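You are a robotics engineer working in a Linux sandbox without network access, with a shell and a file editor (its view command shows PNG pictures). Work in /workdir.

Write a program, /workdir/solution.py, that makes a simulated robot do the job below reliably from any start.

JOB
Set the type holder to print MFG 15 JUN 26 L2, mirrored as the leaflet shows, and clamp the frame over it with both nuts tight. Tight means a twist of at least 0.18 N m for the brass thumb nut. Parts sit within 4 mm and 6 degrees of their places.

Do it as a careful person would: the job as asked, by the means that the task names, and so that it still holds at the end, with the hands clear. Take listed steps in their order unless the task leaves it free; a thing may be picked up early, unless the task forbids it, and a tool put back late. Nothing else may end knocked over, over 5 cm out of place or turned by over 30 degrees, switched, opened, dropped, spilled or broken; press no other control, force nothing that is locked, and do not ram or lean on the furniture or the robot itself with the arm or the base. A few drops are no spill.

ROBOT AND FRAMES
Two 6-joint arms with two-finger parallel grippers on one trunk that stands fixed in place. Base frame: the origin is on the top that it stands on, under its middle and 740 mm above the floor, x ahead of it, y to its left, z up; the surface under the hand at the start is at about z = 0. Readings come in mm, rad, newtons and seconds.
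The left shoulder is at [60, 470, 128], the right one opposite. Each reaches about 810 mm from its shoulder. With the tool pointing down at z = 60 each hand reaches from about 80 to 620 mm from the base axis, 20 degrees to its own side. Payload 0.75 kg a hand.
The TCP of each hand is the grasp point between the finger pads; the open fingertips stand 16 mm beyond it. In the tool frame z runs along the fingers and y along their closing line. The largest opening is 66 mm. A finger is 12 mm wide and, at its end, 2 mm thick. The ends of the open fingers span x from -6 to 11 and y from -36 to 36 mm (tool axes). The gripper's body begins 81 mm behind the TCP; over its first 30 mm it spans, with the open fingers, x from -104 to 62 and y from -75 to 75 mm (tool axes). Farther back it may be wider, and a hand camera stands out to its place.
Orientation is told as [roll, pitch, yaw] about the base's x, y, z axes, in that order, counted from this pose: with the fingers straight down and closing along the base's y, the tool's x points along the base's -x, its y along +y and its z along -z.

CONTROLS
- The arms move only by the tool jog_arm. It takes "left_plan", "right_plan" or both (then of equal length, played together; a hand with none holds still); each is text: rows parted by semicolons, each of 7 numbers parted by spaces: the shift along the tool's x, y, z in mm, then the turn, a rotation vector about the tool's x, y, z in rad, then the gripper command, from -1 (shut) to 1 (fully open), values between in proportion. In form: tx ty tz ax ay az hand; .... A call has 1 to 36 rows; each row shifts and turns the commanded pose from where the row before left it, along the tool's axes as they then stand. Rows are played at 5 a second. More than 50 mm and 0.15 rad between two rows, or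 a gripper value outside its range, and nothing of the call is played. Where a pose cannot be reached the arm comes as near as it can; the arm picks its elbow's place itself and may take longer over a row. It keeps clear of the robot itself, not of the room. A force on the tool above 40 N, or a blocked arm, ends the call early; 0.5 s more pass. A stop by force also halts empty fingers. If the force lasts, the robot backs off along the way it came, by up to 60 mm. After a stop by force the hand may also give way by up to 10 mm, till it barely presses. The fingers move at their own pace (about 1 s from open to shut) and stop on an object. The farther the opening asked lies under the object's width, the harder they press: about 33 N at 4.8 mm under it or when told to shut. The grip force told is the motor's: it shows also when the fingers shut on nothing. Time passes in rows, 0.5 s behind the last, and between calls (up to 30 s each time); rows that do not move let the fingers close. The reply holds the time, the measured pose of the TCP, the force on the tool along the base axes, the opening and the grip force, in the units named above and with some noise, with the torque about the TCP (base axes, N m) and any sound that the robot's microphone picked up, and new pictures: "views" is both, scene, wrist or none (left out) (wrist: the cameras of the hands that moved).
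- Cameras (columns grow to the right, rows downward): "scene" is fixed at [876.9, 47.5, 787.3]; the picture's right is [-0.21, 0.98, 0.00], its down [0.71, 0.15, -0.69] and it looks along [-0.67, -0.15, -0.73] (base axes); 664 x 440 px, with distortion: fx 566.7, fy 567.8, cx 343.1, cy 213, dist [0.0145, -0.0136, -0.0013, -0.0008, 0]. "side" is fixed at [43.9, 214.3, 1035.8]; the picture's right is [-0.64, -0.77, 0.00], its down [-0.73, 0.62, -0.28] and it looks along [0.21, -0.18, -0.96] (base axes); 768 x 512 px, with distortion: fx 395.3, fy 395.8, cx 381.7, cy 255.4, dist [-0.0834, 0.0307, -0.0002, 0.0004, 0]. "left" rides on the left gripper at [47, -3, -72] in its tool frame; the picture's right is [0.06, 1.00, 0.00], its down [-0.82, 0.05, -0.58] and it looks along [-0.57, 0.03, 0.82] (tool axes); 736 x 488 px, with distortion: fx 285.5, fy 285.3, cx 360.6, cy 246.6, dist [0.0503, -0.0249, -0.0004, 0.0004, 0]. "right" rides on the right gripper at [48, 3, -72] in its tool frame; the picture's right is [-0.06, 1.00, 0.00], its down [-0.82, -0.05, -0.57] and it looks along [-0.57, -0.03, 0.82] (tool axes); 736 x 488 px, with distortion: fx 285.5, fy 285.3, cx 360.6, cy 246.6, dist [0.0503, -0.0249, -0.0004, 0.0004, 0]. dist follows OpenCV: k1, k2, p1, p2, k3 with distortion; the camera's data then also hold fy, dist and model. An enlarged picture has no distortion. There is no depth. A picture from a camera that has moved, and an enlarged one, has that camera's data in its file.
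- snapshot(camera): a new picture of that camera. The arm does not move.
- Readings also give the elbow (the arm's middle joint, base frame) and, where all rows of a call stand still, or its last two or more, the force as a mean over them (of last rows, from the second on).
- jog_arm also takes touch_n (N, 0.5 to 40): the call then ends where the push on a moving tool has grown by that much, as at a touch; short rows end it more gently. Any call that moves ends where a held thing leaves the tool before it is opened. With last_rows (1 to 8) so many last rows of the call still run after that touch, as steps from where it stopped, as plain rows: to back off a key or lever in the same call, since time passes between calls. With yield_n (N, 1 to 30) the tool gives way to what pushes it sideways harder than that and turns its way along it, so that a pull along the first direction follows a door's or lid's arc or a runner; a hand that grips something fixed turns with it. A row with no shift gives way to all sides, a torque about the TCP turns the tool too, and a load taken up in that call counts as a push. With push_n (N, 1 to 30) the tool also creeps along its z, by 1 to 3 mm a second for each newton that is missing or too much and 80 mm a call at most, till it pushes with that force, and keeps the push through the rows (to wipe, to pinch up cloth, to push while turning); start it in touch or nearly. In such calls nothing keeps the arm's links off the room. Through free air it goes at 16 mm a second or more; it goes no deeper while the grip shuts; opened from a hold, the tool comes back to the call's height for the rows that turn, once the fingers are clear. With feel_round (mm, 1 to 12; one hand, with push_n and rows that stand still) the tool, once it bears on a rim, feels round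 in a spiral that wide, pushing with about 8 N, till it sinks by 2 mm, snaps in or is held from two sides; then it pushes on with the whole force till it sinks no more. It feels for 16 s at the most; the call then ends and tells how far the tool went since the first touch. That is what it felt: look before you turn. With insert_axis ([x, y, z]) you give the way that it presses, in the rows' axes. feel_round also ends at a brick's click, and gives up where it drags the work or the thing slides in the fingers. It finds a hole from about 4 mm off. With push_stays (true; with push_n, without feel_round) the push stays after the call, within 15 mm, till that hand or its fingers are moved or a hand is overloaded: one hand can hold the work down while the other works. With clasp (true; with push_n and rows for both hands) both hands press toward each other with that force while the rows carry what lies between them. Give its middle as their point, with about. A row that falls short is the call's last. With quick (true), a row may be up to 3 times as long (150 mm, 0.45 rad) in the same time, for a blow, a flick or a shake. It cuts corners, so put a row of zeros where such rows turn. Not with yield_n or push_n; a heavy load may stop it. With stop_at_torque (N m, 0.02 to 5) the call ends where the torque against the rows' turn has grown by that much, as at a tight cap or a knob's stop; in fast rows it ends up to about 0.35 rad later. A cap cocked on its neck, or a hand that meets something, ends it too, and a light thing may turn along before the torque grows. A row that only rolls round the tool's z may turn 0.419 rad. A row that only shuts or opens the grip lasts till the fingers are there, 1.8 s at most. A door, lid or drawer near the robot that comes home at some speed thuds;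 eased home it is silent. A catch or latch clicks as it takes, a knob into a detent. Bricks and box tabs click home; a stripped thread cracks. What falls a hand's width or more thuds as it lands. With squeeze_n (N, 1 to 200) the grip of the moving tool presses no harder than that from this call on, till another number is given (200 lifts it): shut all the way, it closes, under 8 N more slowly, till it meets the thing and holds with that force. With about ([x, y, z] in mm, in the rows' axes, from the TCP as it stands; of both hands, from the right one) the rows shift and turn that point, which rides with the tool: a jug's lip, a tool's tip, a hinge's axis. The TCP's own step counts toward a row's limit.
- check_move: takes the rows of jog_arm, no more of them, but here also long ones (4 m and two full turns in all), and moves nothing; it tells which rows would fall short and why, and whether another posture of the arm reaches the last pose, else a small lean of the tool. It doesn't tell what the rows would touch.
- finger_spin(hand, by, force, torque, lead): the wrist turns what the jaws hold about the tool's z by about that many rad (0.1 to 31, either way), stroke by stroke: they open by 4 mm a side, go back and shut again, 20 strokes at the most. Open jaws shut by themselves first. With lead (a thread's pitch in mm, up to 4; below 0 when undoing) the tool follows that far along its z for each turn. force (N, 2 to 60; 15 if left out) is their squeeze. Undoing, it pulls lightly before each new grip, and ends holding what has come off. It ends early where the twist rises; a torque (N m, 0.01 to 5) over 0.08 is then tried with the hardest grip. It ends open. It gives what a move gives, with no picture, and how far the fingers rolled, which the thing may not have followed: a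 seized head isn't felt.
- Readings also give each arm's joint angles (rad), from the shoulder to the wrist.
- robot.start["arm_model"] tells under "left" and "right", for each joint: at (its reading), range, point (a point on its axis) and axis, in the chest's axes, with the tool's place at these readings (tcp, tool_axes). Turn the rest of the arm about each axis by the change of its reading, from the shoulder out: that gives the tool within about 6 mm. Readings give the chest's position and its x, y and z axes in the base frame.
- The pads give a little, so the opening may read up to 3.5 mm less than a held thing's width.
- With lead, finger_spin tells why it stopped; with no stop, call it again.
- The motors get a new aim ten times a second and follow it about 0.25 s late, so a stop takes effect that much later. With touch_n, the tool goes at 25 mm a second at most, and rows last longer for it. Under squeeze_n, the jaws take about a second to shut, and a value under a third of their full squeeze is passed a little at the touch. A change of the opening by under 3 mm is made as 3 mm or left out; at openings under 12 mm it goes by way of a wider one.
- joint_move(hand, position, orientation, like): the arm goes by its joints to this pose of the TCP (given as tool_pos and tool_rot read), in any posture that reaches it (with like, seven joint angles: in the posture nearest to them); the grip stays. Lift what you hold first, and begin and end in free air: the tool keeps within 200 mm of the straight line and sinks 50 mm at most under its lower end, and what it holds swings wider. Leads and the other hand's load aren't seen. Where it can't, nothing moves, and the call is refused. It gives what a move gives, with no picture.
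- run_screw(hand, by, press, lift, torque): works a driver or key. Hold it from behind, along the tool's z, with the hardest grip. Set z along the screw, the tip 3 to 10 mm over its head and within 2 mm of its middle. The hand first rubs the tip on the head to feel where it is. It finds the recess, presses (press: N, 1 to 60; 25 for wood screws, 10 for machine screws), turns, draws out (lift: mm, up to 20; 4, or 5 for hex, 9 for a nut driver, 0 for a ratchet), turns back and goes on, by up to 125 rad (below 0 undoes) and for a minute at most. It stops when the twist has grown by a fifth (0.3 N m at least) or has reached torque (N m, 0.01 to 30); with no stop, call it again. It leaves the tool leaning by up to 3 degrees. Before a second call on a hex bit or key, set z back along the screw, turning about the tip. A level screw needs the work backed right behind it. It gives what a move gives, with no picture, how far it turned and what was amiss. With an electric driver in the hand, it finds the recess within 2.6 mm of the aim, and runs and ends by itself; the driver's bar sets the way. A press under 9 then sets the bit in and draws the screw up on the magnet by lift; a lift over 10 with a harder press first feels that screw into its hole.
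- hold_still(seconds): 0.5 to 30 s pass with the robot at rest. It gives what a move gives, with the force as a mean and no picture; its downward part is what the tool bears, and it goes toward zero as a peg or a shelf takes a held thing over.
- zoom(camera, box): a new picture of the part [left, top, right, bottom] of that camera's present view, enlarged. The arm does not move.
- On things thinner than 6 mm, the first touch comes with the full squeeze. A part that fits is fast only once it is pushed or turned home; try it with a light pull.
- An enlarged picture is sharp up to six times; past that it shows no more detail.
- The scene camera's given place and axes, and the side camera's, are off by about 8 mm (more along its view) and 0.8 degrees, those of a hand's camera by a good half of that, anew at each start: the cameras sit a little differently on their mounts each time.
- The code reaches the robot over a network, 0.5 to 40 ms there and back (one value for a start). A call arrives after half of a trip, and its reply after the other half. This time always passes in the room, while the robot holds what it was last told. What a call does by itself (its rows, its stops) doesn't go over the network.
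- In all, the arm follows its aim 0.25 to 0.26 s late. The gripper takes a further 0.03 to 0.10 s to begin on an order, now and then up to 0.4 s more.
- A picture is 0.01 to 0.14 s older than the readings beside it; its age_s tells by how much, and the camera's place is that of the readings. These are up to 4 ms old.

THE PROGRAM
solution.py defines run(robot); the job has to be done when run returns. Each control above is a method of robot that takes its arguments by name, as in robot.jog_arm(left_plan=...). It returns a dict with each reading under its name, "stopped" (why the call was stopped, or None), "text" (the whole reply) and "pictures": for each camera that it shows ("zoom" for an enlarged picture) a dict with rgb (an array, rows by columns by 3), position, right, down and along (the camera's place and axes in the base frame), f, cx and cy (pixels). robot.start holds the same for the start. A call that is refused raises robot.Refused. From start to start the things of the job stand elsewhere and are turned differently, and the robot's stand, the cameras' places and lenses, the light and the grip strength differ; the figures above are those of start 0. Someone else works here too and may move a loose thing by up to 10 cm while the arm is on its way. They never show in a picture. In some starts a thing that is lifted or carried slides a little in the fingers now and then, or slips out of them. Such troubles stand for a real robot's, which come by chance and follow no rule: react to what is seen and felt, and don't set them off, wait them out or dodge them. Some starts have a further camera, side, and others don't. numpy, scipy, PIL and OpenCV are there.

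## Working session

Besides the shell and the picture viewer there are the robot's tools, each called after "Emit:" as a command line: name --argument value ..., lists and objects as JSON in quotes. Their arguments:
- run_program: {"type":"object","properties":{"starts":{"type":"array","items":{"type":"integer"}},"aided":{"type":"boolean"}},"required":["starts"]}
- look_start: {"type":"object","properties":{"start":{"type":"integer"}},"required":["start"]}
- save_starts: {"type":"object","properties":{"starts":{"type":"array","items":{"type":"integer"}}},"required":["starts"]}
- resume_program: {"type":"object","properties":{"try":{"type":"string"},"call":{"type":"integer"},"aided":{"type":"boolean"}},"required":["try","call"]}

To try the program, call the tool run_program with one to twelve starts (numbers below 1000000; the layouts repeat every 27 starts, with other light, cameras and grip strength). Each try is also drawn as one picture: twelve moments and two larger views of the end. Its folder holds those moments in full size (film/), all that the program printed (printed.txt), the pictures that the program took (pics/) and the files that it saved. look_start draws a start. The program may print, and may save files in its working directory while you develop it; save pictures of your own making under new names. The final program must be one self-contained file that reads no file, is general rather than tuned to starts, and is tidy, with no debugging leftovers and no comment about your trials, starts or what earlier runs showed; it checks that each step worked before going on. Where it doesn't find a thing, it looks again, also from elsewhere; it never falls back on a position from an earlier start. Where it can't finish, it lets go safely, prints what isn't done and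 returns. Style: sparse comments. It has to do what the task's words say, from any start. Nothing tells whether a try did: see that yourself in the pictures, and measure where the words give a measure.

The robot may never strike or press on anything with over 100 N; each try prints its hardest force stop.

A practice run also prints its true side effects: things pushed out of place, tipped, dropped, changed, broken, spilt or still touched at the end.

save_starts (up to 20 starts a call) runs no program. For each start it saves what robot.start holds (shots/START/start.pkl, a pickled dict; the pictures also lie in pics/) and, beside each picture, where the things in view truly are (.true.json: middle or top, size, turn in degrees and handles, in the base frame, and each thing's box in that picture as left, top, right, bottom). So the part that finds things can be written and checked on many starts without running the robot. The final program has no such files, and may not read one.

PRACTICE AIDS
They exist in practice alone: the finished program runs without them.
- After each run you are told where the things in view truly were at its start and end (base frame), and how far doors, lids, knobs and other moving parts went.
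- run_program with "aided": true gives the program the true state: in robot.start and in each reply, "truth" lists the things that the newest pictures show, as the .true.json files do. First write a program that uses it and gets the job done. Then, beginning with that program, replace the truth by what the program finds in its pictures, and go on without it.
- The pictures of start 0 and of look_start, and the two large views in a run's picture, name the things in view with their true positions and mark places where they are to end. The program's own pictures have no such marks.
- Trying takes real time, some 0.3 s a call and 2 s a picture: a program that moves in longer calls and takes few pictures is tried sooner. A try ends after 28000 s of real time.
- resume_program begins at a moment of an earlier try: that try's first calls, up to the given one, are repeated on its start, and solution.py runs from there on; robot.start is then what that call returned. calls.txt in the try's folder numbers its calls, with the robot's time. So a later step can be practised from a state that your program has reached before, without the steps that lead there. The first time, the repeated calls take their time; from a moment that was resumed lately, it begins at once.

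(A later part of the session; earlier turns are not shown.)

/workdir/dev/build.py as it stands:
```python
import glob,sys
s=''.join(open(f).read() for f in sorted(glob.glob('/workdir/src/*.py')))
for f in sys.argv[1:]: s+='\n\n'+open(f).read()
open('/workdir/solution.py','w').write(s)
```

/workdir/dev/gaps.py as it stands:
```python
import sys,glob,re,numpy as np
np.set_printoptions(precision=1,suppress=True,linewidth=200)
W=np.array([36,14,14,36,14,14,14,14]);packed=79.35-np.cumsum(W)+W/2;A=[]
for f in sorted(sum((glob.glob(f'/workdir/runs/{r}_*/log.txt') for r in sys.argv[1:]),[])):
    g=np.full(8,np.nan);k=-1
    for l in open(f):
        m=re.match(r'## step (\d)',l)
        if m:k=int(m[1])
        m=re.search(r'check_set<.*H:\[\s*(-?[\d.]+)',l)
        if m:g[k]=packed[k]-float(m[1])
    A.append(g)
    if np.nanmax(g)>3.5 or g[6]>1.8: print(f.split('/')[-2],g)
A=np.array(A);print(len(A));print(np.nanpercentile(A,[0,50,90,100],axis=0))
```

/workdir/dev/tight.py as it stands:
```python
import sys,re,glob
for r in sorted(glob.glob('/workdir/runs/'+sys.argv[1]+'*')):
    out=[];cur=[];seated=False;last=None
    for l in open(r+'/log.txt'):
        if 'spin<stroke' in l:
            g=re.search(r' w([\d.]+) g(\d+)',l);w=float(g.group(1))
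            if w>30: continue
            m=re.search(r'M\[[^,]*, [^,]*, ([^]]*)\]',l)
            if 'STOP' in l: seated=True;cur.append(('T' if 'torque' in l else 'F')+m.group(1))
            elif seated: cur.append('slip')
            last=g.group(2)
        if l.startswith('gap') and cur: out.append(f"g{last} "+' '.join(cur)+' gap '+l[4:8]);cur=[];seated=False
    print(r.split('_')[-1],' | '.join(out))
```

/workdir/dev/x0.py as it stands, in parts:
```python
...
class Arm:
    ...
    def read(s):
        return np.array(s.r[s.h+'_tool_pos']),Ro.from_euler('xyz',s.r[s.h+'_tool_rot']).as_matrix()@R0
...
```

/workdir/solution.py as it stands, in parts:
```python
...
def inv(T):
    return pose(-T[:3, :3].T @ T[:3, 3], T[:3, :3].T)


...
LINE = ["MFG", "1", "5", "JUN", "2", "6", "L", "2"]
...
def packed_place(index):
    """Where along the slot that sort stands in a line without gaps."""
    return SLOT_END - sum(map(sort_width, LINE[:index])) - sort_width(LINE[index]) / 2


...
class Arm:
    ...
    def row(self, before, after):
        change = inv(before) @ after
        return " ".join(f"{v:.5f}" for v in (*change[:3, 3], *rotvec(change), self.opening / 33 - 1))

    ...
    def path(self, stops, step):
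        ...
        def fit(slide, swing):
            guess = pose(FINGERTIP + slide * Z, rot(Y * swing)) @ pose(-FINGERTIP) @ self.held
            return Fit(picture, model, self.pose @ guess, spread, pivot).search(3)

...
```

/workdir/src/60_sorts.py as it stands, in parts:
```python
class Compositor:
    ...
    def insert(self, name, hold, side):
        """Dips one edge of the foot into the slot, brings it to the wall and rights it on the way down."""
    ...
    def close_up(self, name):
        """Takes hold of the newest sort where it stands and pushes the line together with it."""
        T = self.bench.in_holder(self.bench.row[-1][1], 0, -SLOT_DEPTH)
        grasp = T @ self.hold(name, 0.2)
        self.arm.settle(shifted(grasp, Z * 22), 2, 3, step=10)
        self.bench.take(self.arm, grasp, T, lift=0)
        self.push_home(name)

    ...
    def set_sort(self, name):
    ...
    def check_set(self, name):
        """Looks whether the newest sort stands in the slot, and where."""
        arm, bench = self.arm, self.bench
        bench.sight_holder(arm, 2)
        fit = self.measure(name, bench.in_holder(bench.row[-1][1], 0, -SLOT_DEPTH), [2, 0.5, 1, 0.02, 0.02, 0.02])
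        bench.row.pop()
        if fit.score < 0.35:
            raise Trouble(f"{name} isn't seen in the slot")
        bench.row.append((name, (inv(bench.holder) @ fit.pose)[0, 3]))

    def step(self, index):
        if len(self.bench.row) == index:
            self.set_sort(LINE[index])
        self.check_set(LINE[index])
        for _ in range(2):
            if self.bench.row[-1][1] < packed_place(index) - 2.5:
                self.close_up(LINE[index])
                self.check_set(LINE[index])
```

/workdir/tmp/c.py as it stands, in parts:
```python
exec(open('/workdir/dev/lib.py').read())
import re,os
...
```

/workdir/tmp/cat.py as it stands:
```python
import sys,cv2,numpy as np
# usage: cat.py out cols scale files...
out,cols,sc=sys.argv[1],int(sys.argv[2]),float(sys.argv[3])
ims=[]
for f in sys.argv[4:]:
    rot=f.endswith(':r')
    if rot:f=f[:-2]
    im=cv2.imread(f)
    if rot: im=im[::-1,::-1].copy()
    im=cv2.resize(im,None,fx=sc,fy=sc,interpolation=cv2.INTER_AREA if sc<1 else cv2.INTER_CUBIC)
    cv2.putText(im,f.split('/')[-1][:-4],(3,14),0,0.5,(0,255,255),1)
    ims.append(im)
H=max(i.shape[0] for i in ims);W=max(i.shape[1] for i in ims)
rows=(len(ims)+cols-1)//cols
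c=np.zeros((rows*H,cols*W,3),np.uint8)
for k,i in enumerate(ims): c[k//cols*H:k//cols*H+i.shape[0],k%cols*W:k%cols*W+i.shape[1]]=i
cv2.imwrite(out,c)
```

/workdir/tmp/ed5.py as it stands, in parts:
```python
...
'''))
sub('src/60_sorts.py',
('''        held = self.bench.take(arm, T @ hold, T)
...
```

```bash
cd /workdir && python3 - <<'E'
import sys;sys.path.insert(0,'/workdir/dev');from sub import sub
sub('src/60_sorts.py',('''        """Looks whether the newest sort stands in the slot, and where."""''','''        """Looks whether the newest sort stands in the slot. Gives how much the gaps before it add up to."""'''),
('''        bench.row.append((name, (inv(bench.holder) @ fit.pose)[0, 3]))
''','''        u = (inv(bench.holder) @ fit.pose)[0, 3]
        gaps = max(packed_place(len(bench.row)) - u, 0)
        bench.row = [(other, max(place, packed_place(k) - gaps)) for k, (other, place) in enumerate(bench.row)] + [(name, u)]
        return gaps
'''),
('''        if len(self.bench.row) == index:
            self.set_sort(LINE[index])
        self.check_set(LINE[index])
        for _ in range(2):
            if self.bench.row[-1][1] < packed_place(index) - 2.5:
                self.close_up(LINE[index])
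                self.check_set(LINE[index])
''','''        name = LINE[index]
        if len(self.bench.row) == index:
            self.set_sort(name)
        pushes = 0
        while self.check_set(name) > 2.5 and pushes < 2:
            self.close_up(name)
            pushes += 1
'''))
E
python3 dev/build.py dev/debug.py && cp -r src tmp/src_v9 && python3 -c "import ast;ast.parse(open('solution.py').read())"
```

```text
(no output)
```

Emit:
run_program --starts '[159,162,137,145,166,167,168,169,170,171,172,173]'

```text
start 159: the program ran to its end; ended at 1061 s after 607 calls; force stops 0; side effects: none; picture: runs/089_start159/film.png
truly, at the start (base frame, mm): mfg type middle [317.0, 324.0, 19.0], turned -107.0 degrees; figure one type middle [193.0, 300.0, 19.0], turned -107.0 degrees; figure five type middle [230.0, 228.0, 19.0], turned -107.0 degrees; june type middle [280.0, 395.0, 19.0], turned -107.0 degrees; figure two type middle [227.0, 411.0, 19.0], turned -107.0 degrees; figure six type middle [284.0, 212.0, 19.0], turned -107.0 degrees; letter l type middle [264.0, 340.0, 19.0], turned -107.0 degrees; figure two type middle [301.0, 268.0, 19.0], turned -107.0 degrees; clamp frame middle [334.0, -294.0, 17.0], turned -112.0 degrees; brass thumb nut middle [359.0, -83.0, 6.0], turned -86.0 degrees; brass thumb nut middle [447.0, -207.0, 6.0], turned 63.0 degrees; figure three type middle [334.0, 379.0, 19.0], turned -107.0 degrees; july type middle [247.0, 284.0, 19.0], turned -107.0 degrees; type case middle [255.0, 312.0, 6.0], turned -107.0 degrees; figure seven type middle [210.0, 356.0, 19.0], turned -107.0 degrees; leaflet middle [577.0, 51.0, 133.0], turned -88.0 degrees
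truly, at the end (base frame, mm): mfg type middle [285.0, -61.0, 39.0], turned -90.0 degrees; figure one type middle [285.0, -36.0, 39.0], turned -90.0 degrees; figure five type middle [285.0, -22.0, 39.0], turned -90.0 degrees; june type middle [285.0, 3.0, 39.0], turned -90.0 degrees; figure two type middle [285.0, 28.0, 39.0], turned -90.0 degrees; figure six type middle [285.0, 42.0, 39.0], turned -90.0 degrees; letter l type middle [285.0, 56.0, 39.0], turned -90.0 degrees; figure two type middle [285.0, 70.0, 39.0], turned -90.0 degrees; clamp frame middle [284.0, -1.0, 39.0], turned -90.0 degrees; brass thumb nut middle [285.0, 112.0, 47.0], turned -98.0 degrees; brass thumb nut middle [285.0, -112.0, 47.0], turned -41.0 degrees; figure seven type middle [210.0, 356.0, 19.0], turned -107.0 degrees; july type middle [247.0, 284.0, 19.0], turned -107.0 degrees; type case middle [255.0, 312.0, 6.0], turned -107.0 degrees; figure three type middle [334.0, 379.0, 19.0], turned -107.0 degrees; exp type middle [177.0, 244.0, 19.0], turned -107.0 degrees
349  the frame has slid in the fingers

start 162: the program ran to its end; ended at 996 s after 581 calls; force stops 0; side effects: none; picture: runs/089_start162/film.png
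truly, at the start (base frame, mm): mfg type middle [237.0, 238.0, 19.0], turned -81.0 degrees; figure one type middle [135.0, 163.0, 19.0], turned -81.0 degrees; figure five type middle [200.0, 114.0, 19.0], turned -81.0 degrees; june type middle [173.0, 286.0, 19.0], turned -81.0 degrees; figure two type middle [117.0, 278.0, 19.0], turned -81.0 degrees; figure six type middle [255.0, 123.0, 19.0], turned -81.0 degrees; letter l type middle [182.0, 229.0, 19.0], turned -81.0 degrees; figure two type middle [246.0, 180.0, 19.0], turned -81.0 degrees; clamp frame middle [365.0, -339.0, 17.0], turned -101.0 degrees; brass thumb nut middle [167.0, -305.0, 6.0], turned 48.0 degrees; brass thumb nut middle [260.0, -358.0, 6.0], turned 91.0 degrees; leaflet middle [524.0, 52.0, 133.0], turned -105.0 degrees; july type middle [191.0, 172.0, 19.0], turned -81.0 degrees; figure three type middle [228.0, 295.0, 19.0], turned -81.0 degrees; type case middle [186.0, 200.0, 6.0], turned -81.0 degrees; frame rest middle [365.0, -339.0, 7.0], turned -101.0 degrees
truly, at the end (base frame, mm): mfg type middle [285.0, -111.0, 39.0], turned -90.0 degrees; figure one type middle [285.0, -86.0, 39.0], turned -90.0 degrees; figure five type middle [285.0, -72.0, 39.0], turned -90.0 degrees; june type middle [285.0, -47.0, 39.0], turned -90.0 degrees; figure two type middle [285.0, -22.0, 39.0], turned -90.0 degrees; figure six type middle [285.0, -8.0, 39.0], turned -90.0 degrees; letter l type middle [285.0, 6.0, 39.0], turned -90.0 degrees; figure two type middle [285.0, 20.0, 39.0], turned -89.0 degrees; clamp frame middle [285.0, -51.0, 39.0], turned -90.0 degrees; brass thumb nut middle [285.0, -162.0, 47.0], turned 121.0 degrees; brass thumb nut middle [285.0, 62.0, 47.0], turned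 -176.0 degrees; figure three type middle [228.0, 295.0, 19.0], turned -81.0 degrees; frame rest middle [365.0, -340.0, 7.0], turned -101.0 degrees; figure seven type middle [126.0, 220.0, 19.0], turned -81.0 degrees; type case middle [186.0, 200.0, 6.0], turned -81.0 degrees; july type middle [191.0, 172.0, 19.0], turned -81.0 degrees
33  MFG has slid in the fingers
407  the nut wasn't seen clearly

start 137: the program ran to its end; ended at 944 s after 535 calls; force stops 0; side effects: none; picture: runs/089_start137/film.png
truly, at the start (base frame, mm): mfg type middle [318.0, 301.0, 19.0], turned -104.0 degrees; figure one type middle [195.0, 273.0, 19.0], turned -104.0 degrees; figure five type middle [234.0, 203.0, 19.0], turned -104.0 degrees; june type middle [278.0, 372.0, 19.0], turned -104.0 degrees; figure two type middle [224.0, 386.0, 19.0], turned -104.0 degrees; figure six type middle [289.0, 189.0, 19.0], turned -104.0 degrees; letter l type middle [263.0, 315.0, 19.0], turned -104.0 degrees; figure two type middle [303.0, 245.0, 19.0], turned -104.0 degrees; clamp frame middle [251.0, -351.0, 17.0], turned -74.0 degrees; brass thumb nut middle [150.0, 26.0, 6.0], turned -95.0 degrees; brass thumb nut middle [345.0, -379.0, 6.0], turned 29.0 degrees; leaflet middle [480.0, -97.0, 133.0], turned -84.0 degrees; july type middle [249.0, 259.0, 19.0], turned -104.0 degrees; exp type middle [180.0, 217.0, 19.0], turned -104.0 degrees; type case middle [256.0, 287.0, 6.0], turned -104.0 degrees; figure seven type middle [209.0, 329.0, 19.0], turned -104.0 degrees
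truly, at the end (base frame, mm): mfg type middle [235.0, -111.0, 39.0], turned -90.0 degrees; figure one type middle [235.0, -86.0, 39.0], turned -90.0 degrees; figure five type middle [235.0, -72.0, 39.0], turned -90.0 degrees; june type middle [235.0, -47.0, 39.0], turned -90.0 degrees; figure two type middle [235.0, -22.0, 39.0], turned -90.0 degrees; figure six type middle [235.0, -8.0, 39.0], turned -90.0 degrees; letter l type middle [235.0, 6.0, 39.0], turned -90.0 degrees; figure two type middle [235.0, 20.0, 39.0], turned -90.0 degrees; clamp frame middle [235.0, -51.0, 39.0], turned -90.0 degrees; brass thumb nut middle [235.0, 62.0, 47.0], turned 144.0 degrees; brass thumb nut middle [235.0, -162.0, 47.0], turned 7.0 degrees; figure seven type middle [209.0, 329.0, 19.0], turned -104.0 degrees; july type middle [249.0, 259.0, 19.0], turned -104.0 degrees; frame rest middle [251.0, -351.0, 7.0], turned -74.0 degrees; type case middle [256.0, 287.0, 6.0], turned -104.0 degrees; figure three type middle [332.0, 358.0, 19.0], turned -104.0 degrees

start 145: the program ran to its end; ended at 1035 s after 572 calls; force stops 0; side effects: none; picture: runs/089_start145/film.png
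truly, at the start (base frame, mm): mfg type middle [256.0, 246.0, 19.0], turned -120.0 degrees; figure one type middle [130.0, 253.0, 19.0], turned -120.0 degrees; figure five type middle [149.0, 174.0, 19.0], turned -120.0 degrees; june type middle [237.0, 324.0, 19.0], turned -120.0 degrees; figure two type middle [189.0, 353.0, 19.0], turned -120.0 degrees; figure six type middle [197.0, 146.0, 19.0], turned -120.0 degrees; letter l type middle [208.0, 274.0, 19.0], turned -120.0 degrees; figure two type middle [227.0, 196.0, 19.0], turned -120.0 degrees; clamp frame middle [238.0, -322.0, 17.0], turned -99.0 degrees; brass thumb nut middle [354.0, -16.0, 6.0], turned -74.0 degrees; brass thumb nut middle [380.0, -119.0, 6.0], turned -117.0 degrees; figure three type middle [285.0, 296.0, 19.0], turned -120.0 degrees; leaflet middle [563.0, -46.0, 133.0], turned -101.0 degrees; july type middle [178.0, 224.0, 19.0], turned -120.0 degrees; type case middle [193.0, 249.0, 6.0], turned -120.0 degrees; figure seven type middle [159.0, 303.0, 19.0], turned -120.0 degrees
truly, at the end (base frame, mm): mfg type middle [285.0, -61.0, 39.0], turned -90.0 degrees; figure one type middle [285.0, -36.0, 39.0], turned -90.0 degrees; figure five type middle [285.0, -22.0, 39.0], turned -90.0 degrees; june type middle [285.0, 3.0, 39.0], turned -90.0 degrees; figure two type middle [285.0, 28.0, 39.0], turned -90.0 degrees; figure six type middle [285.0, 42.0, 39.0], turned -90.0 degrees; letter l type middle [285.0, 56.0, 39.0], turned -90.0 degrees; figure two type middle [285.0, 70.0, 39.0], turned -90.0 degrees; clamp frame middle [285.0, 0.0, 39.0], turned -90.0 degrees; brass thumb nut middle [285.0, 112.0, 47.0], turned -85.0 degrees; brass thumb nut middle [285.0, -112.0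, 47.0], turned -164.0 degrees; figure three type middle [285.0, 296.0, 19.0], turned -120.0 degrees; figure seven type middle [159.0, 303.0, 19.0], turned -120.0 degrees; frame rest middle [238.0, -322.0, 7.0], turned -99.0 degrees; july type middle [178.0, 224.0, 19.0], turned -120.0 degrees; type case middle [193.0, 249.0, 6.0], turned -120.0 degrees
704  the nut wasn't seen clearly

start 166: the program ran to its end; ended at 892 s after 499 calls; force stops 0; side effects: none; picture: runs/089_start166/film.png
truly, at the start (base frame, mm): mfg type middle [279.0, 246.0, 19.0], turned -111.0 degrees; figure one type middle [154.0, 231.0, 19.0], turned -111.0 degrees; figure five type middle [186.0, 157.0, 19.0], turned -111.0 degrees; june type middle [247.0, 320.0, 19.0], turned -111.0 degrees; figure two type middle [194.0, 339.0, 19.0], turned -111.0 degrees; figure six type middle [238.0, 137.0, 19.0], turned -111.0 degrees; letter l type middle [226.0, 265.0, 19.0], turned -111.0 degrees; figure two type middle [258.0, 191.0, 19.0], turned -111.0 degrees; clamp frame middle [346.0, -340.0, 17.0], turned -115.0 degrees; brass thumb nut middle [378.0, 47.0, 6.0], turned 79.0 degrees; brass thumb nut middle [236.0, -249.0, 6.0], turned 74.0 degrees; figure three type middle [299.0, 300.0, 19.0], turned -111.0 degrees; july type middle [206.0, 211.0, 19.0], turned -111.0 degrees; type case middle [216.0, 238.0, 6.0], turned -111.0 degrees; leaflet middle [542.0, -19.0, 133.0], turned -92.0 degrees; figure seven type middle [174.0, 285.0, 19.0], turned -111.0 degrees
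truly, at the end (base frame, mm): mfg type middle [285.0, -111.0, 39.0], turned -90.0 degrees; figure one type middle [285.0, -86.0, 39.0], turned -90.0 degrees; figure five type middle [285.0, -72.0, 39.0], turned -90.0 degrees; june type middle [285.0, -47.0, 39.0], turned -90.0 degrees; figure two type middle [285.0, -22.0, 39.0], turned -90.0 degrees; figure six type middle [285.0, -8.0, 39.0], turned -90.0 degrees; letter l type middle [285.0, 6.0, 39.0], turned -90.0 degrees; figure two type middle [285.0, 20.0, 39.0], turned -90.0 degrees; clamp frame middle [286.0, -49.0, 39.0], turned -90.0 degrees; brass thumb nut middle [285.0, 62.0, 47.0], turned -111.0 degrees; brass thumb nut middle [285.0, -162.0, 47.0], turned 153.0 degrees; figure three type middle [299.0, 300.0, 19.0], turned -111.0 degrees; figure seven type middle [174.0, 285.0, 19.0], turned -111.0 degrees; frame rest middle [345.0, -340.0, 7.0], turned -115.0 degrees; july type middle [206.0, 211.0, 19.0], turned -111.0 degrees; type case middle [216.0, 238.0, 6.0], turned -111.0 degrees

start 167: the program ran to its end; ended at 990 s after 639 calls; force stops 0; side effects: none; picture: runs/089_start167/film.png
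truly, at the start (base frame, mm): mfg type middle [212.0, 273.0, 19.0], turned -60.0 degrees; figure one type middle [144.0, 167.0, 19.0], turned -60.0 degrees; figure five type middle [221.0, 145.0, 19.0], turned -60.0 degrees; june type middle [134.0, 295.0, 19.0], turned -60.0 degrees; figure two type middle [86.0, 267.0, 19.0], turned -60.0 degrees; figure six type middle [270.0, 173.0, 19.0], turned -60.0 degrees; letter l type middle [163.0, 245.0, 19.0], turned -60.0 degrees; figure two type middle [241.0, 223.0, 19.0], turned -60.0 degrees; clamp frame middle [402.0, -374.0, 17.0], turned -78.0 degrees; brass thumb nut middle [399.0, -24.0, 6.0], turned -3.0 degrees; brass thumb nut middle [167.0, -397.0, 6.0], turned 172.0 degrees; july type middle [192.0, 195.0, 19.0], turned -60.0 degrees; exp type middle [173.0, 117.0, 19.0], turned -60.0 degrees; leaflet middle [595.0, -35.0, 133.0], turned -90.0 degrees; type case middle [178.0, 220.0, 6.0], turned -60.0 degrees; figure seven type middle [115.0, 217.0, 19.0], turned -60.0 degrees
truly, at the end (base frame, mm): mfg type middle [285.0, -111.0, 39.0], turned -90.0 degrees; figure one type middle [285.0, -86.0, 39.0], turned -90.0 degrees; figure five type middle [285.0, -72.0, 39.0], turned -90.0 degrees; june type middle [285.0, -47.0, 39.0], turned -90.0 degrees; figure two type middle [285.0, 20.0, 39.0], turned -90.0 degrees; figure six type middle [285.0, -8.0, 39.0], turned -90.0 degrees; letter l type middle [285.0, 6.0, 39.0], turned -90.0 degrees; figure two type middle [285.0, -22.0, 39.0], turned -90.0 degrees; clamp frame middle [284.0, -51.0, 39.0], turned -90.0 degrees; brass thumb nut middle [285.0, 62.0, 47.0], turned -24.0 degrees; brass thumb nut middle [285.0, -162.0, 47.0], turned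 145.0 degrees; figure three type middle [183.0, 323.0, 19.0], turned -60.0 degrees; july type middle [192.0, 195.0, 19.0], turned -60.0 degrees; type case middle [178.0, 220.0, 6.0], turned -60.0 degrees; figure seven type middle [115.0, 217.0, 19.0], turned -60.0 degrees; frame rest middle [403.0, -374.0, 7.0], turned -78.0 degrees

start 168: the program ran to its end; ended at 964 s after 553 calls; force stops 0; side effects: none; picture: runs/089_start168/film.png
truly, at the start (base frame, mm): mfg type middle [332.0, 340.0, 19.0], turned -107.0 degrees; figure one type middle [208.0, 317.0, 19.0], turned -107.0 degrees; figure five type middle [244.0, 245.0, 19.0], turned -107.0 degrees; june type middle [295.0, 411.0, 19.0], turned -107.0 degrees; figure two type middle [241.0, 428.0, 19.0], turned -107.0 degrees; figure six type middle [298.0, 229.0, 19.0], turned -107.0 degrees; letter l type middle [278.0, 356.0, 19.0], turned -107.0 degrees; figure two type middle [315.0, 284.0, 19.0], turned -107.0 degrees; clamp frame middle [335.0, -257.0, 17.0], turned -110.0 degrees; brass thumb nut middle [194.0, -76.0, 6.0], turned 152.0 degrees; brass thumb nut middle [152.0, -356.0, 6.0], turned 0.0 degrees; figure three type middle [349.0, 395.0, 19.0], turned -107.0 degrees; july type middle [261.0, 300.0, 19.0], turned -107.0 degrees; type case middle [270.0, 328.0, 6.0], turned -107.0 degrees; figure seven type middle [225.0, 372.0, 19.0], turned -107.0 degrees; leaflet middle [560.0, 23.0, 133.0], turned -83.0 degrees
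truly, at the end (base frame, mm): mfg type middle [285.0, -61.0, 39.0], turned -90.0 degrees; figure one type middle [285.0, -36.0, 39.0], turned -90.0 degrees; figure five type middle [285.0, -22.0, 39.0], turned -90.0 degrees; june type middle [285.0, 3.0, 39.0], turned -90.0 degrees; figure two type middle [285.0, 28.0, 39.0], turned -90.0 degrees; figure six type middle [285.0, 42.0, 39.0], turned -90.0 degrees; letter l type middle [285.0, 56.0, 39.0], turned -90.0 degrees; figure two type middle [285.0, 70.0, 39.0], turned -90.0 degrees; clamp frame middle [285.0, -1.0, 39.0], turned -90.0 degrees; brass thumb nut middle [285.0, 112.0, 47.0], turned -176.0 degrees; brass thumb nut middle [285.0, -112.0, 47.0], turned 114.0 degrees; july type middle [261.0, 300.0, 19.0], turned -107.0 degrees; figure seven type middle [225.0, 372.0, 19.0], turned -107.0 degrees; type case middle [270.0, 328.0, 6.0], turned -107.0 degrees; exp type middle [191.0, 261.0, 19.0], turned -107.0 degrees; figure three type middle [349.0, 395.0, 19.0], turned -107.0 degrees

start 169: the program ran to its end; ended at 946 s after 538 calls; force stops 0; side effects: none; picture: runs/089_start169/film.png
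truly, at the start (base frame, mm): mfg type middle [176.0, 286.0, 19.0], turned -57.0 degrees; figure one type middle [115.0, 176.0, 19.0], turned -57.0 degrees; figure five type middle [193.0, 158.0, 19.0], turned -57.0 degrees; june type middle [98.0, 303.0, 19.0], turned -57.0 degrees; figure two type middle [51.0, 273.0, 19.0], turned -57.0 degrees; figure six type middle [240.0, 189.0, 19.0], turned -57.0 degrees; letter l type middle [130.0, 255.0, 19.0], turned -57.0 degrees; figure two type middle [208.0, 237.0, 19.0], turned -57.0 degrees; clamp frame middle [261.0, -355.0, 17.0], turned -90.0 degrees; brass thumb nut middle [127.0, -199.0, 6.0], turned 169.0 degrees; brass thumb nut middle [38.0, -216.0, 6.0], turned 31.0 degrees; leaflet middle [513.0, -34.0, 133.0], turned -81.0 degrees; exp type middle [147.0, 127.0, 19.0], turned -57.0 degrees; july type middle [161.0, 207.0, 19.0], turned -57.0 degrees; figure three type middle [144.0, 334.0, 19.0], turned -57.0 degrees; type case middle [146.0, 231.0, 6.0], turned -57.0 degrees
truly, at the end (base frame, mm): mfg type middle [235.0, -111.0, 39.0], turned -90.0 degrees; figure one type middle [235.0, -86.0, 39.0], turned -90.0 degrees; figure five type middle [235.0, -72.0, 39.0], turned -90.0 degrees; june type middle [235.0, -47.0, 39.0], turned -90.0 degrees; figure two type middle [235.0, 20.0, 39.0], turned -90.0 degrees; figure six type middle [235.0, -8.0, 39.0], turned -90.0 degrees; letter l type middle [235.0, 6.0, 39.0], turned -90.0 degrees; figure two type middle [235.0, -22.0, 39.0], turned -90.0 degrees; clamp frame middle [235.0, -50.0, 39.0], turned -90.0 degrees; brass thumb nut middle [235.0, 62.0, 47.0], turned -115.0 degrees; brass thumb nut middle [235.0, -162.0, 47.0], turned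 118.0 degrees; frame rest middle [261.0, -355.0, 7.0], turned -90.0 degrees; figure three type middle [144.0, 334.0, 19.0], turned -57.0 degrees; july type middle [161.0, 207.0, 19.0], turned -57.0 degrees; type case middle [146.0, 231.0, 6.0], turned -57.0 degrees; figure seven type middle [83.0, 224.0, 19.0], turned -57.0 degrees

start 170: the program ran to its end; ended at 967 s after 560 calls; force stops 0; side effects: none; picture: runs/089_start170/film.png
truly, at the start (base frame, mm): mfg type middle [224.0, 245.0, 19.0], turned -94.0 degrees; figure one type middle [108.0, 195.0, 19.0], turned -94.0 degrees; figure five type middle [160.0, 133.0, 19.0], turned -94.0 degrees; june type middle [172.0, 306.0, 19.0], turned -94.0 degrees; figure two type middle [116.0, 310.0, 19.0], turned -94.0 degrees; figure six type middle [215.0, 129.0, 19.0], turned -94.0 degrees; letter l type middle [168.0, 249.0, 19.0], turned -94.0 degrees; figure two type middle [219.0, 187.0, 19.0], turned -94.0 degrees; clamp frame middle [268.0, -306.0, 17.0], turned -120.0 degrees; brass thumb nut middle [154.0, 1.0, 6.0], turned -175.0 degrees; brass thumb nut middle [357.0, -94.0, 6.0], turned -69.0 degrees; figure three type middle [228.0, 303.0, 19.0], turned -94.0 degrees; july type middle [164.0, 191.0, 19.0], turned -94.0 degrees; leaflet middle [529.0, 22.0, 133.0], turned -93.0 degrees; type case middle [166.0, 220.0, 6.0], turned -94.0 degrees; figure seven type middle [112.0, 252.0, 19.0], turned -94.0 degrees
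truly, at the end (base frame, mm): mfg type middle [235.0, -111.0, 39.0], turned -90.0 degrees; figure one type middle [235.0, -86.0, 39.0], turned -90.0 degrees; figure five type middle [235.0, -72.0, 39.0], turned -90.0 degrees; june type middle [235.0, -47.0, 39.0], turned -90.0 degrees; figure two type middle [235.0, -22.0, 39.0], turned -90.0 degrees; figure six type middle [235.0, -8.0, 39.0], turned -90.0 degrees; letter l type middle [235.0, 6.0, 39.0], turned -90.0 degrees; figure two type middle [235.0, 20.0, 39.0], turned -90.0 degrees; clamp frame middle [235.0, -51.0, 39.0], turned -90.0 degrees; brass thumb nut middle [235.0, 62.0, 47.0], turned -171.0 degrees; brass thumb nut middle [235.0, -162.0, 47.0], turned 20.0 degrees; figure three type middle [228.0, 303.0, 19.0], turned -94.0 degrees; frame rest middle [267.0, -306.0, 7.0], turned -120.0 degrees; figure seven type middle [112.0, 252.0, 19.0], turned -94.0 degrees; type case middle [166.0, 220.0, 6.0], turned -94.0 degrees; july type middle [164.0, 191.0, 19.0], turned -94.0 degrees
424  the fingers didn't get to their place

start 171: the program ran to its end; ended at 1007 s after 561 calls; force stops 0; side effects: none; picture: runs/089_start171/film.png
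truly, at the start (base frame, mm): mfg type middle [398.0, 330.0, 19.0], turned -83.0 degrees; figure one type middle [294.0, 258.0, 19.0], turned -83.0 degrees; figure five type middle [357.0, 208.0, 19.0], turned -83.0 degrees; june type middle [335.0, 380.0, 19.0], turned -83.0 degrees; figure two type middle [279.0, 373.0, 19.0], turned -83.0 degrees; figure six type middle [413.0, 215.0, 19.0], turned -83.0 degrees; letter l type middle [342.0, 323.0, 19.0], turned -83.0 degrees; figure two type middle [405.0, 272.0, 19.0], turned -83.0 degrees; clamp frame middle [321.0, -342.0, 17.0], turned -99.0 degrees; brass thumb nut middle [296.0, -181.0, 6.0], turned -73.0 degrees; brass thumb nut middle [159.0, -371.0, 6.0], turned -125.0 degrees; july type middle [350.0, 265.0, 19.0], turned -83.0 degrees; exp type middle [302.0, 201.0, 19.0], turned -83.0 degrees; figure seven type middle [287.0, 316.0, 19.0], turned -83.0 degrees; type case middle [346.0, 294.0, 6.0], turned -83.0 degrees; figure three type middle [391.0, 388.0, 19.0], turned -83.0 degrees
truly, at the end (base frame, mm): mfg type middle [285.0, -61.0, 39.0], turned -90.0 degrees; figure one type middle [285.0, -36.0, 39.0], turned -90.0 degrees; figure five type middle [285.0, -22.0, 39.0], turned -90.0 degrees; june type middle [285.0, 3.0, 39.0], turned -90.0 degrees; figure two type middle [285.0, 28.0, 39.0], turned -90.0 degrees; figure six type middle [285.0, 42.0, 39.0], turned -90.0 degrees; letter l type middle [285.0, 56.0, 39.0], turned -90.0 degrees; figure two type middle [285.0, 70.0, 39.0], turned -90.0 degrees; clamp frame middle [285.0, -1.0, 39.0], turned -90.0 degrees; brass thumb nut middle [285.0, 112.0, 47.0], turned -89.0 degrees; brass thumb nut middle [285.0, -112.0, 47.0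], turned -20.0 degrees; figure seven type middle [287.0, 316.0, 19.0], turned -83.0 degrees; frame rest middle [320.0, -341.0, 7.0], turned -99.0 degrees; july type middle [350.0, 265.0, 19.0], turned -83.0 degrees; type case middle [346.0, 294.0, 6.0], turned -83.0 degrees; exp type middle [302.0, 201.0, 19.0], turned -83.0 degrees
344  the frame has slid in the fingers

start 172: the program ran to its end; ended at 976 s after 552 calls; force stops 0; side effects: none; picture: runs/089_start172/film.png
truly, at the start (base frame, mm): mfg type middle [256.0, 246.0, 19.0], turned -120.0 degrees; figure one type middle [130.0, 252.0, 19.0], turned -120.0 degrees; figure five type middle [149.0, 174.0, 19.0], turned -120.0 degrees; june type middle [237.0, 324.0, 19.0], turned -120.0 degrees; figure two type middle [189.0, 352.0, 19.0], turned -120.0 degrees; figure six type middle [197.0, 146.0, 19.0], turned -120.0 degrees; letter l type middle [208.0, 274.0, 19.0], turned -120.0 degrees; figure two type middle [227.0, 196.0, 19.0], turned -120.0 degrees; clamp frame middle [238.0, -322.0, 17.0], turned -99.0 degrees; brass thumb nut middle [354.0, -16.0, 6.0], turned -74.0 degrees; brass thumb nut middle [380.0, -119.0, 6.0], turned -117.0 degrees; figure three type middle [285.0, 296.0, 19.0], turned -120.0 degrees; leaflet middle [563.0, -46.0, 133.0], turned -101.0 degrees; july type middle [178.0, 224.0, 19.0], turned -120.0 degrees; exp type middle [101.0, 202.0, 19.0], turned -120.0 degrees; figure seven type middle [159.0, 302.0, 19.0], turned -120.0 degrees
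truly, at the end (base frame, mm): mfg type middle [285.0, -61.0, 39.0], turned -90.0 degrees; figure one type middle [285.0, -36.0, 39.0], turned -90.0 degrees; figure five type middle [285.0, -22.0, 39.0], turned -90.0 degrees; june type middle [285.0, 3.0, 39.0], turned -90.0 degrees; figure two type middle [285.0, 28.0, 39.0], turned -90.0 degrees; figure six type middle [285.0, 42.0, 39.0], turned -90.0 degrees; letter l type middle [285.0, 56.0, 39.0], turned -90.0 degrees; figure two type middle [285.0, 70.0, 39.0], turned -90.0 degrees; clamp frame middle [285.0, -1.0, 39.0], turned -90.0 degrees; brass thumb nut middle [285.0, 112.0, 47.0], turned -86.0 degrees; brass thumb nut middle [285.0, -112.0, 47.0], turned 129.0 degrees; figure three type middle [285.0, 296.0, 19.0], turned -120.0 degrees; figure seven type middle [159.0, 302.0, 19.0], turned -120.0 degrees; frame rest middle [239.0, -322.0, 7.0], turned -99.0 degrees; july type middle [178.0, 224.0, 19.0], turned -120.0 degrees; type case middle [193.0, 249.0, 6.0], turned -120.0 degrees

start 173: the program ran to its end; ended at 1021 s after 595 calls; force stops 0; side effects: none; picture: runs/089_start173/film.png
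truly, at the start (base frame, mm): mfg type middle [259.0, 252.0, 19.0], turned -111.0 degrees; figure one type middle [134.0, 238.0, 19.0], turned -111.0 degrees; figure five type middle [165.0, 164.0, 19.0], turned -111.0 degrees; june type middle [227.0, 327.0, 19.0], turned -111.0 degrees; figure two type middle [175.0, 347.0, 19.0], turned -111.0 degrees; figure six type middle [218.0, 144.0, 19.0], turned -111.0 degrees; letter l type middle [207.0, 272.0, 19.0], turned -111.0 degrees; figure two type middle [238.0, 198.0, 19.0], turned -111.0 degrees; clamp frame middle [263.0, -333.0, 17.0], turned -81.0 degrees; brass thumb nut middle [174.0, -79.0, 6.0], turned -83.0 degrees; brass thumb nut middle [298.0, -74.0, 6.0], turned -166.0 degrees; figure three type middle [280.0, 307.0, 19.0], turned -111.0 degrees; leaflet middle [494.0, -102.0, 133.0], turned -77.0 degrees; type case middle [196.0, 245.0, 6.0], turned -111.0 degrees; july type middle [186.0, 218.0, 19.0], turned -111.0 degrees; figure seven type middle [154.0, 292.0, 19.0], turned -111.0 degrees
truly, at the end (base frame, mm): mfg type middle [235.0, -111.0, 39.0], turned -90.0 degrees; figure one type middle [235.0, -86.0, 39.0], turned -90.0 degrees; figure five type middle [235.0, -72.0, 39.0], turned -90.0 degrees; june type middle [235.0, -47.0, 39.0], turned -90.0 degrees; figure two type middle [235.0, -22.0, 39.0], turned -90.0 degrees; figure six type middle [235.0, -8.0, 39.0], turned -90.0 degrees; letter l type middle [235.0, 6.0, 39.0], turned -90.0 degrees; figure two type middle [235.0, 20.0, 39.0], turned -90.0 degrees; clamp frame middle [234.0, -51.0, 39.0], turned -90.0 degrees; brass thumb nut middle [235.0, -162.0, 47.0], turned -80.0 degrees; brass thumb nut middle [235.0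, 62.0, 47.0], turned 133.0 degrees; figure three type middle [280.0, 307.0, 19.0], turned -111.0 degrees; frame rest middle [263.0, -333.0, 7.0], turned -81.0 degrees; figure seven type middle [154.0, 292.0, 19.0], turned -111.0 degrees; type case middle [196.0, 245.0, 6.0], turned -111.0 degrees; july type middle [186.0, 218.0, 19.0], turned -111.0 degrees
```

```bash
cd /workdir && python3 dev/gaps.py 089; grep -c "close_up" runs/089_*/log.txt | tr '\n' ' '; echo; python3 dev/tight.py 089 2>&1 | tail -30 | cut -c1-200
```

```text
12
[[-0.7 -0.5 -0.8 -2.6 -1.   0.1  0.2 -1.9]
 [ 0.  -0.2 -0.3 -0.8 -0.5  0.3  0.2 -0.4]
 [ 1.1  0.2  0.3 -0.3  0.2  0.7  0.9  0.1]
 [ 1.8  0.5  0.8 -0.1  0.3  1.1  1.5  0.5]]
runs/089_start137/log.txt:0 runs/089_start145/log.txt:0 runs/089_start159/log.txt:0 runs/089_start162/log.txt:0 runs/089_start166/log.txt:0 runs/089_start167/log.txt:0 runs/089_start168/log.txt:0 runs/089_start169/log.txt:0 runs/089_start170/log.txt:0 runs/089_start171/log.txt:0 runs/089_start172/log.txt:0 runs/089_start173/log.txt:0 
start137 g33 T-0.3 T-0.3 T-0.29 T-0.28 T-0.29 T-0.38 gap 2.47 | g33 T-0.29 slip T-0.23 T-0.18 T-0.25 T-0.4 gap 1.31
start145 g33 T-0.29 T-0.33 T-0.31 T-0.23 T-0.21 T-0.4 gap 1.81 | g33 T-0.27 slip T-0.25 T-0.29 T-0.24 T-0.4 gap 1.70
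start159 g32 T-0.28 slip T-0.27 T-0.26 T-0.28 T-0.36 gap 0.91 | g32 T-0.22 T-0.28 T-0.21 T-0.27 T-0.26 T-0.44 gap 1.54
start162 g33 T-0.26 T-0.09 T-0.18 slip T-0.11 T-0.22 gap 3.33 | g33 T-0.24 slip T-0.13 slip slip T-0.21 gap 0.36
start166 g33 T-0.32 T-0.35 slip T-0.18 T-0.29 T-0.43 gap 3.09 | g33 T-0.3 T-0.22 T-0.37 T-0.34 T-0.24 T-0.37 gap 1.60
start167 g32 T-0.36 slip T-0.2 T-0.24 T-0.13 T-0.34 gap 1.31 | g32 T-0.27 slip T-0.18 T-0.2 T-0.16 T-0.18 gap 0.99
start168 g33 T-0.32 T-0.22 T-0.23 T-0.17 T-0.2 T-0.32 gap 1.45 | g33 T-0.31 T0.07 T-0.28 T-0.23 T-0.22 T-0.4 gap 0.73
start169 g29 T-0.27 T-0.17 T-0.19 slip slip T-0.2 gap 4.00 | g30 T-0.2 slip T-0.1 slip slip T-0.08 gap 1.80
start170 g32 T-0.29 T-0.25 T-0.22 T-0.26 T-0.19 T-0.33 gap 1.63 | g33 T-0.3 slip T-0.22 T-0.23 T-0.25 T-0.42 gap 1.74
start171 g23 T-0.22 slip slip slip slip T-0.24 gap 0.31 | g23 T-0.17 slip slip slip slip T-0.3 gap 1.38
start172 g32 T-0.38 T-0.25 T-0.2 T-0.02 T-0.2 T-0.32 gap -0.5 | g33 T-0.31 slip T-0.23 T-0.28 T-0.2 T-0.33 gap 0.79
start173 g23 T-0.27 slip slip slip slip slip T-0.24 gap 1.37 | g23 T-0.22 slip slip slip slip T-0.15 gap 2.01
```

```bash
cd /workdir && for s in 162 145; do grep -n "!!! the nut wasn't seen" -B5 runs/089_start$s/log.txt | cut -c1-170; done; grep -n "!!! the fingers didn't" -B10 runs/089_start170/log.txt | cut -c1-170; for d in runs/089_* runs/087_*; do echo -n "$(basename $d):$(grep -c 'sight<start_thread\|sight_holder<sight' $d/log.txt) "; done
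```

```text
366-   fit420 find_nuts<pick s0.21 n13 d[ 3.1 -6.5  2.8][-0.  0. -0.] e[1.5 0.2 2.7] H:[334.9  70.9 -22.2] [-0.  -0.  90.1]
367-   fit421 find_nuts<pick s0.77 n75 d[-1.3 -1.3 -1.4][-0. -0.  0.] e[0.1 0.1 0.6] H:[305.3 -25.3 -26.4] [ 0.  -0.  90.1]
368-407 r settle<pick at[ 263.4 -348.3   41.7] miss[-0.3  0.7  0.6][ 0.1 -0.   0.2] F[ 1.5 -0.5  3.4] w44.2 g0 
369-   fit422 pick<fetch s0.00 n0 d[0. 0. 0.][0. 0. 0.] e[3. 3. 3.] H:[305.3 -25.3 -26.4] [ 0.   0.  90.1]
370-!! the nut wasn't seen clearly
371:!!! the nut wasn't seen clearly
472-   fit367 find_nuts<pick s0.80 n78 d[-1.1 -0.9 -1.9][-0.  0. -0.] e[0.2 0.1 0.6] H:[ 13.   68.1 -26.9] [-0.  -0.  90.4]
473-703 r settle<pick at[352.8 -16.6  39.2] miss[-0.4 -2.2 -1.3][-0.6  0.3  0.4] F[-4.5 -7.7  0.5] w43.9 g0 
474-704 r settle<pick at[351.8 -10.7  41.2] miss[-1.4  3.7  0.7][ 0.4 -0.2 -0. ] F[ 4.   4.6 -3. ] w43.9 g0 
475-   fit368 pick<relay s0.01 n1 d[-0.1 -0.2  0. ][ 0. -0. -0.] e[1.5 0.9 2.6] H:[ 13.2  68.  -26.9] [ 0.   0.  90.4]
476-!! the nut wasn't seen clearly
477:!!! the nut wasn't seen clearly
374-   fit384 find_nuts<survey s0.64 n70 d[-1.3 -2.2  2.3][ 0.3  0.1 -0. ] e[0.1 0.9 1.2] H:[-53.  -82.8 -22.7] [ 0.2  0.3 90. ]
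375-419 r travel<pick at[357.1 -96.   85.9] miss[-0.7  0.5 -2.6][-0.4  0.4 -0.3] F[-0.2  0.6  3.3] w44.3 g0 
376-   fit385 find_nuts<pick s0.84 n82 d[-1.4 -1.5 -0.4][-0.1 -0.  -0. ] e[0.1 0.2 0.6] H:[ 43.9 122.2 -25.4] [-0.1 -0.1 90. ]
377-420 r settle<pick at[357.2 -96.5  42.6] miss[ 0.2 -0.6  0.5][-0.1  0.   0.2] F[0.7 0.3 3.6] w44.3 g0 
378-   fit386 pick<fetch s0.67 n97 d[-0.3 -0.8  0.6][ 0.3 -0.1  0. ] e[0.1 0.1 0.3] H:[ 44.6 121.9 -24.8] [ 0.3  0.2 90. ]
379-421 r settle<take at[357.4 -96.   27.6] miss[ 0.7  0.7 -0.1][-0.1  0.   0.2] F[0.6 0.2 2.8] w44.3 g0 
380-422 r settle<take at[357.5 -96.2  17.7] miss[ 0.8  0.5 -1. ][ 0.2 -0.3  0.1] F[1.6 0.8 2.7] w44.3 g0 
381-423 r settle<take at[355.8 -96.7  17.7] miss[-0.9  0.  -1. ][-0.1  0.3  0. ] F[-4.3 -6.5  0.6] w44.3 g0 
382-424 r settle<take at[358.7 -94.4  20.2] miss[2.  2.3 1.5][ 0.3 -0.4 -0.1] F[ 5.5  5.  -3.6] w44.3 g0 
383-!! the fingers didn't get to their place
384:!!! the fingers didn't get to their place
089_start137:9 089_start145:12 089_start159:12 089_start162:12 089_start166:9 089_start167:9 089_start168:9 089_start169:9 089_start170:9 089_start171:9 089_start172:9 089_start173:9 087_start154:9 087_start155:9 087_start156:9 087_start157:9 087_start158:9 087_start159:0 087_start160:9 087_start161:9 087_start162:9 087_start163:9 087_start164:9 087_start165:9 
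```

```bash
cd /workdir && python3 tmp/cat.py tmp/a.png 2 0.7 runs/089_start162/ov/421.jpg runs/089_start162/ov/422.jpg runs/089_start145/ov/367.jpg runs/089_start145/ov/368.jpg; grep -n "!!! the nut wasn't seen" -B9 -A14 runs/089_start162/log.txt | cut -c1-150 | grep -v "s0.[0-3]"
```

```text
362-   fit417 find_nuts<survey s0.71 n74 d[-1.7 -0.6  1.2][-0.1 -0.1 -0. ] e[0.3 0.2 1.1] H:[305.5 -23.  -23.8] [-0.  -0.1 90.1]
363-405 r travel<pick at[ 265.3 -350.    89.3] miss[-0.7 -0.1  0.8][0.  0.3 0.1] F[1.8 1.4 3.4] w44.2 g0 
367-   fit421 find_nuts<pick s0.77 n75 d[-1.3 -1.3 -1.4][-0. -0.  0.] e[0.1 0.1 0.6] H:[305.3 -25.3 -26.4] [ 0.  -0.  90.1]
368-407 r settle<pick at[ 263.4 -348.3   41.7] miss[-0.3  0.7  0.6][ 0.1 -0.   0.2] F[ 1.5 -0.5  3.4] w44.2 g0 
370-!! the nut wasn't seen clearly
371:!!! the nut wasn't seen clearly
372-408 l free_hands<persist at[248.5 331.9 242.1] miss[-1.5  1.9  2.1][-0.9 -0.3 -0. ] F[ 1.  -1.5  0.7] w35.9 g0 
373-411 r rise<free_hands at[ 263.  -348.5  127. ] miss[-0.4 -0.1 -3. ][-0.3  0.4 -0.1] F[-1.  -0.2 -4.9] w44.2 g0 
374-## fasten 112.0
375-414 r travel<nut_gap at[ 255.  -159.9  126.1] miss[ 0.5 -0.4  1.1][-0.3 -0.4  0. ] F[-4.4 -6.7 -1.9] w44.2 g0 
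376-   fit423 sight_holder<nut_gap s0.76 n265 d[ 1.9 -5.  -3. ][ 2.1  0.9 -0.5] e[0.5 0.3 0.6] 
377-   fit424 sight_holder<nut_gap s0.83 n198 d[-0.1  0.4  0.3][-0.2 -0.1  0.1] e[0.4 0.5 0.5] 
378-gap None
379-416 r travel<above_holder at[289.6 -94.7 189. ] miss[-0.2 -0.3 -1. ][-0.4 -0.2 -0.2] F[-5.7 -8.6 -2.1] w44.2 g0 
380-   fit425 sight_holder<clear_holder s0.89 n390 d[-2.9  3.8  2.8][-1.7 -1.3  0.4] e[0.4 0.4 0.4] 
381-417 r travel<overview at[ 277.6 -100.4  238.5] miss[ 0.9  0.1 -1.5][-0.1 -0.1 -0. ] F[-3.9 -9.4 -5.5] w44.2 g0 
382-   fit426 find_nuts<survey s0.45 n25 d[-1.2 -2.   3.2][0. 0. 0.] e[0.8 2.3 2.2] H:[370.5  51.5 -21.8] [ 0.   0.  90.1]
383-   fit427 find_nuts<survey s0.87 n47 d[-1.  -1.4 -0.5][ 0. -0. -0.] e[0.3 1.6 2.4] H:[250.4 -27.8 -25.5] [ 0.   0.  90.1]
384-   fit428 find_nuts<survey s0.67 n87 d[-0.8 -3.8 -3. ][ 0.1  0.  -0. ] e[0.1 0.6 0.9] H:[252.1 -27.4 -28. ] [ 0.   0.1 90.1]
385-420 r travel<overview at[ 190.3 -296.   302.2] miss[-0.8 -1.   2.2][ 1.  -0.3 -0.1] F[2.  5.6 5. ] w44.2 g0 
```

View /workdir/tmp/a.png

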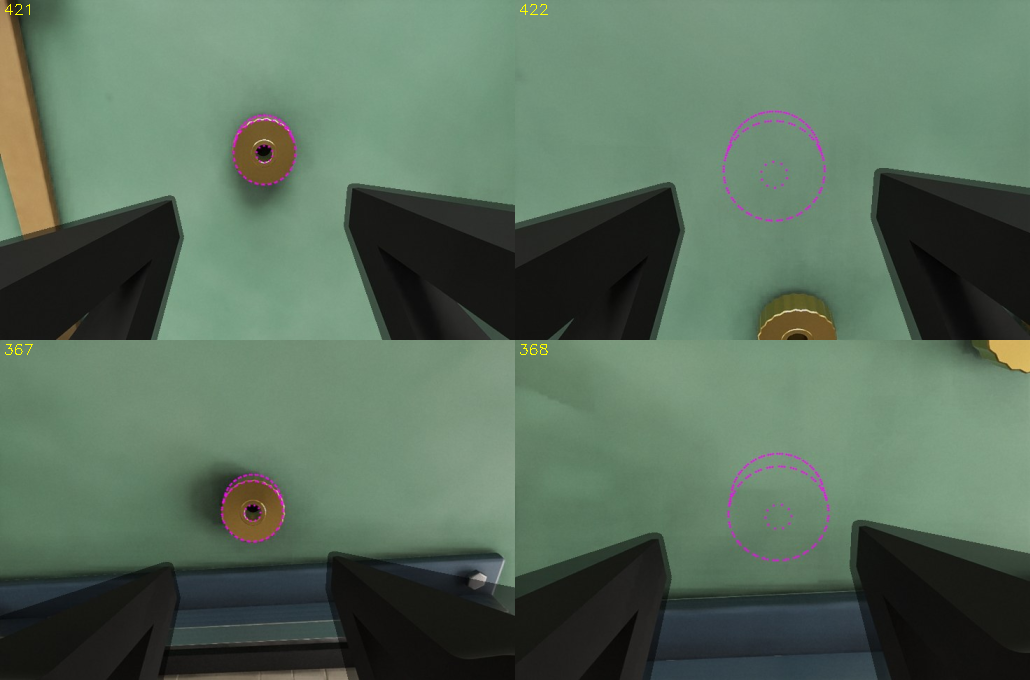

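```bash
cd /workdir && python3 dev/build.py && wc solution.py && python3 - <<'E'
import ast,re,collections
s=open('solution.py').read();t=ast.parse(s)
names=collections.Counter(re.findall(r'[A-Za-z_]\w*',s))
for n in ast.walk(t):
    if isinstance(n,(ast.FunctionDef,ast.ClassDef)) and names[n.name]<2 and not n.name.startswith('__'): print('unused',n.name)
    if isinstance(n,ast.Name) and isinstance(n.ctx,ast.Store) and names[n.id]<2: print('unused var',n.id)
    if isinstance(n,ast.Attribute) and isinstance(n.ctx,ast.Store) and names[n.attr]<2: print('unused attr',n.attr)
print([ (i+1,len(l)) for i,l in enumerate(s.split('\n')) if len(l)>128])
E
grep -n "#" solution.py | cut -c1-160; grep -n "open(\|print(\|pickle\|truth\|imwrite\|sleep" solution.py | cut -c1-140; sed -n 1,22p solution.py; cp solution.py tmp/solution_v9_clean.py
```

```text
  2059  12374 100602 solution.py
unused run
[(1321, 129), (1346, 132), (1393, 129), (1455, 129), (1619, 132), (1890, 129)]
291:# The holder's base, the frame and the line on it, each as half its length, half its width and its top's level.
297:# The faces as seen from above, in tenths of a mm; each outline has the raised part on its right.
542:# A way to lie: the model about a level frame, where the fingertips go, and the size along y and x.
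543:# With no length given, the thing is taken by its width alone and rights itself when it is set down.
1761:    # Stops on torque leave out the wrist's friction, so the nut gets about 0.1 N m more.
2052:            print(f"Stopped: {bench.problem}. Not done: {', '.join(name for name, _ in steps[k:] + nuts)}.")
2057:                print(f"Not done: {name}: {bench.problem}.")
2059:        print(f"The hands may not be clear: {bench.problem}.")
"""Sets MFG 15 JUN 26 L2 in the type holder, lays the frame over it and tightens both nuts.

Lengths are in mm and angles in rad; a pose is a 4 x 4 matrix. A part's x runs along the
line of type towards its first word, its y away from the label and its z up.
"""
from collections import namedtuple
from functools import lru_cache, partial
from itertools import product

import cv2
import numpy as np
from scipy.spatial.transform import Rotation

X, Y, Z = np.eye(3)
FINGERS_DOWN = np.diag([-1.0, 1.0, -1.0])
TABLE_LOW, TABLE_SIZE, WORK_DEPTH = (-40, -560), (600, 1080), 425


def rot(vector):
    return cv2.Rodrigues(np.asarray(vector, float))[0]
```

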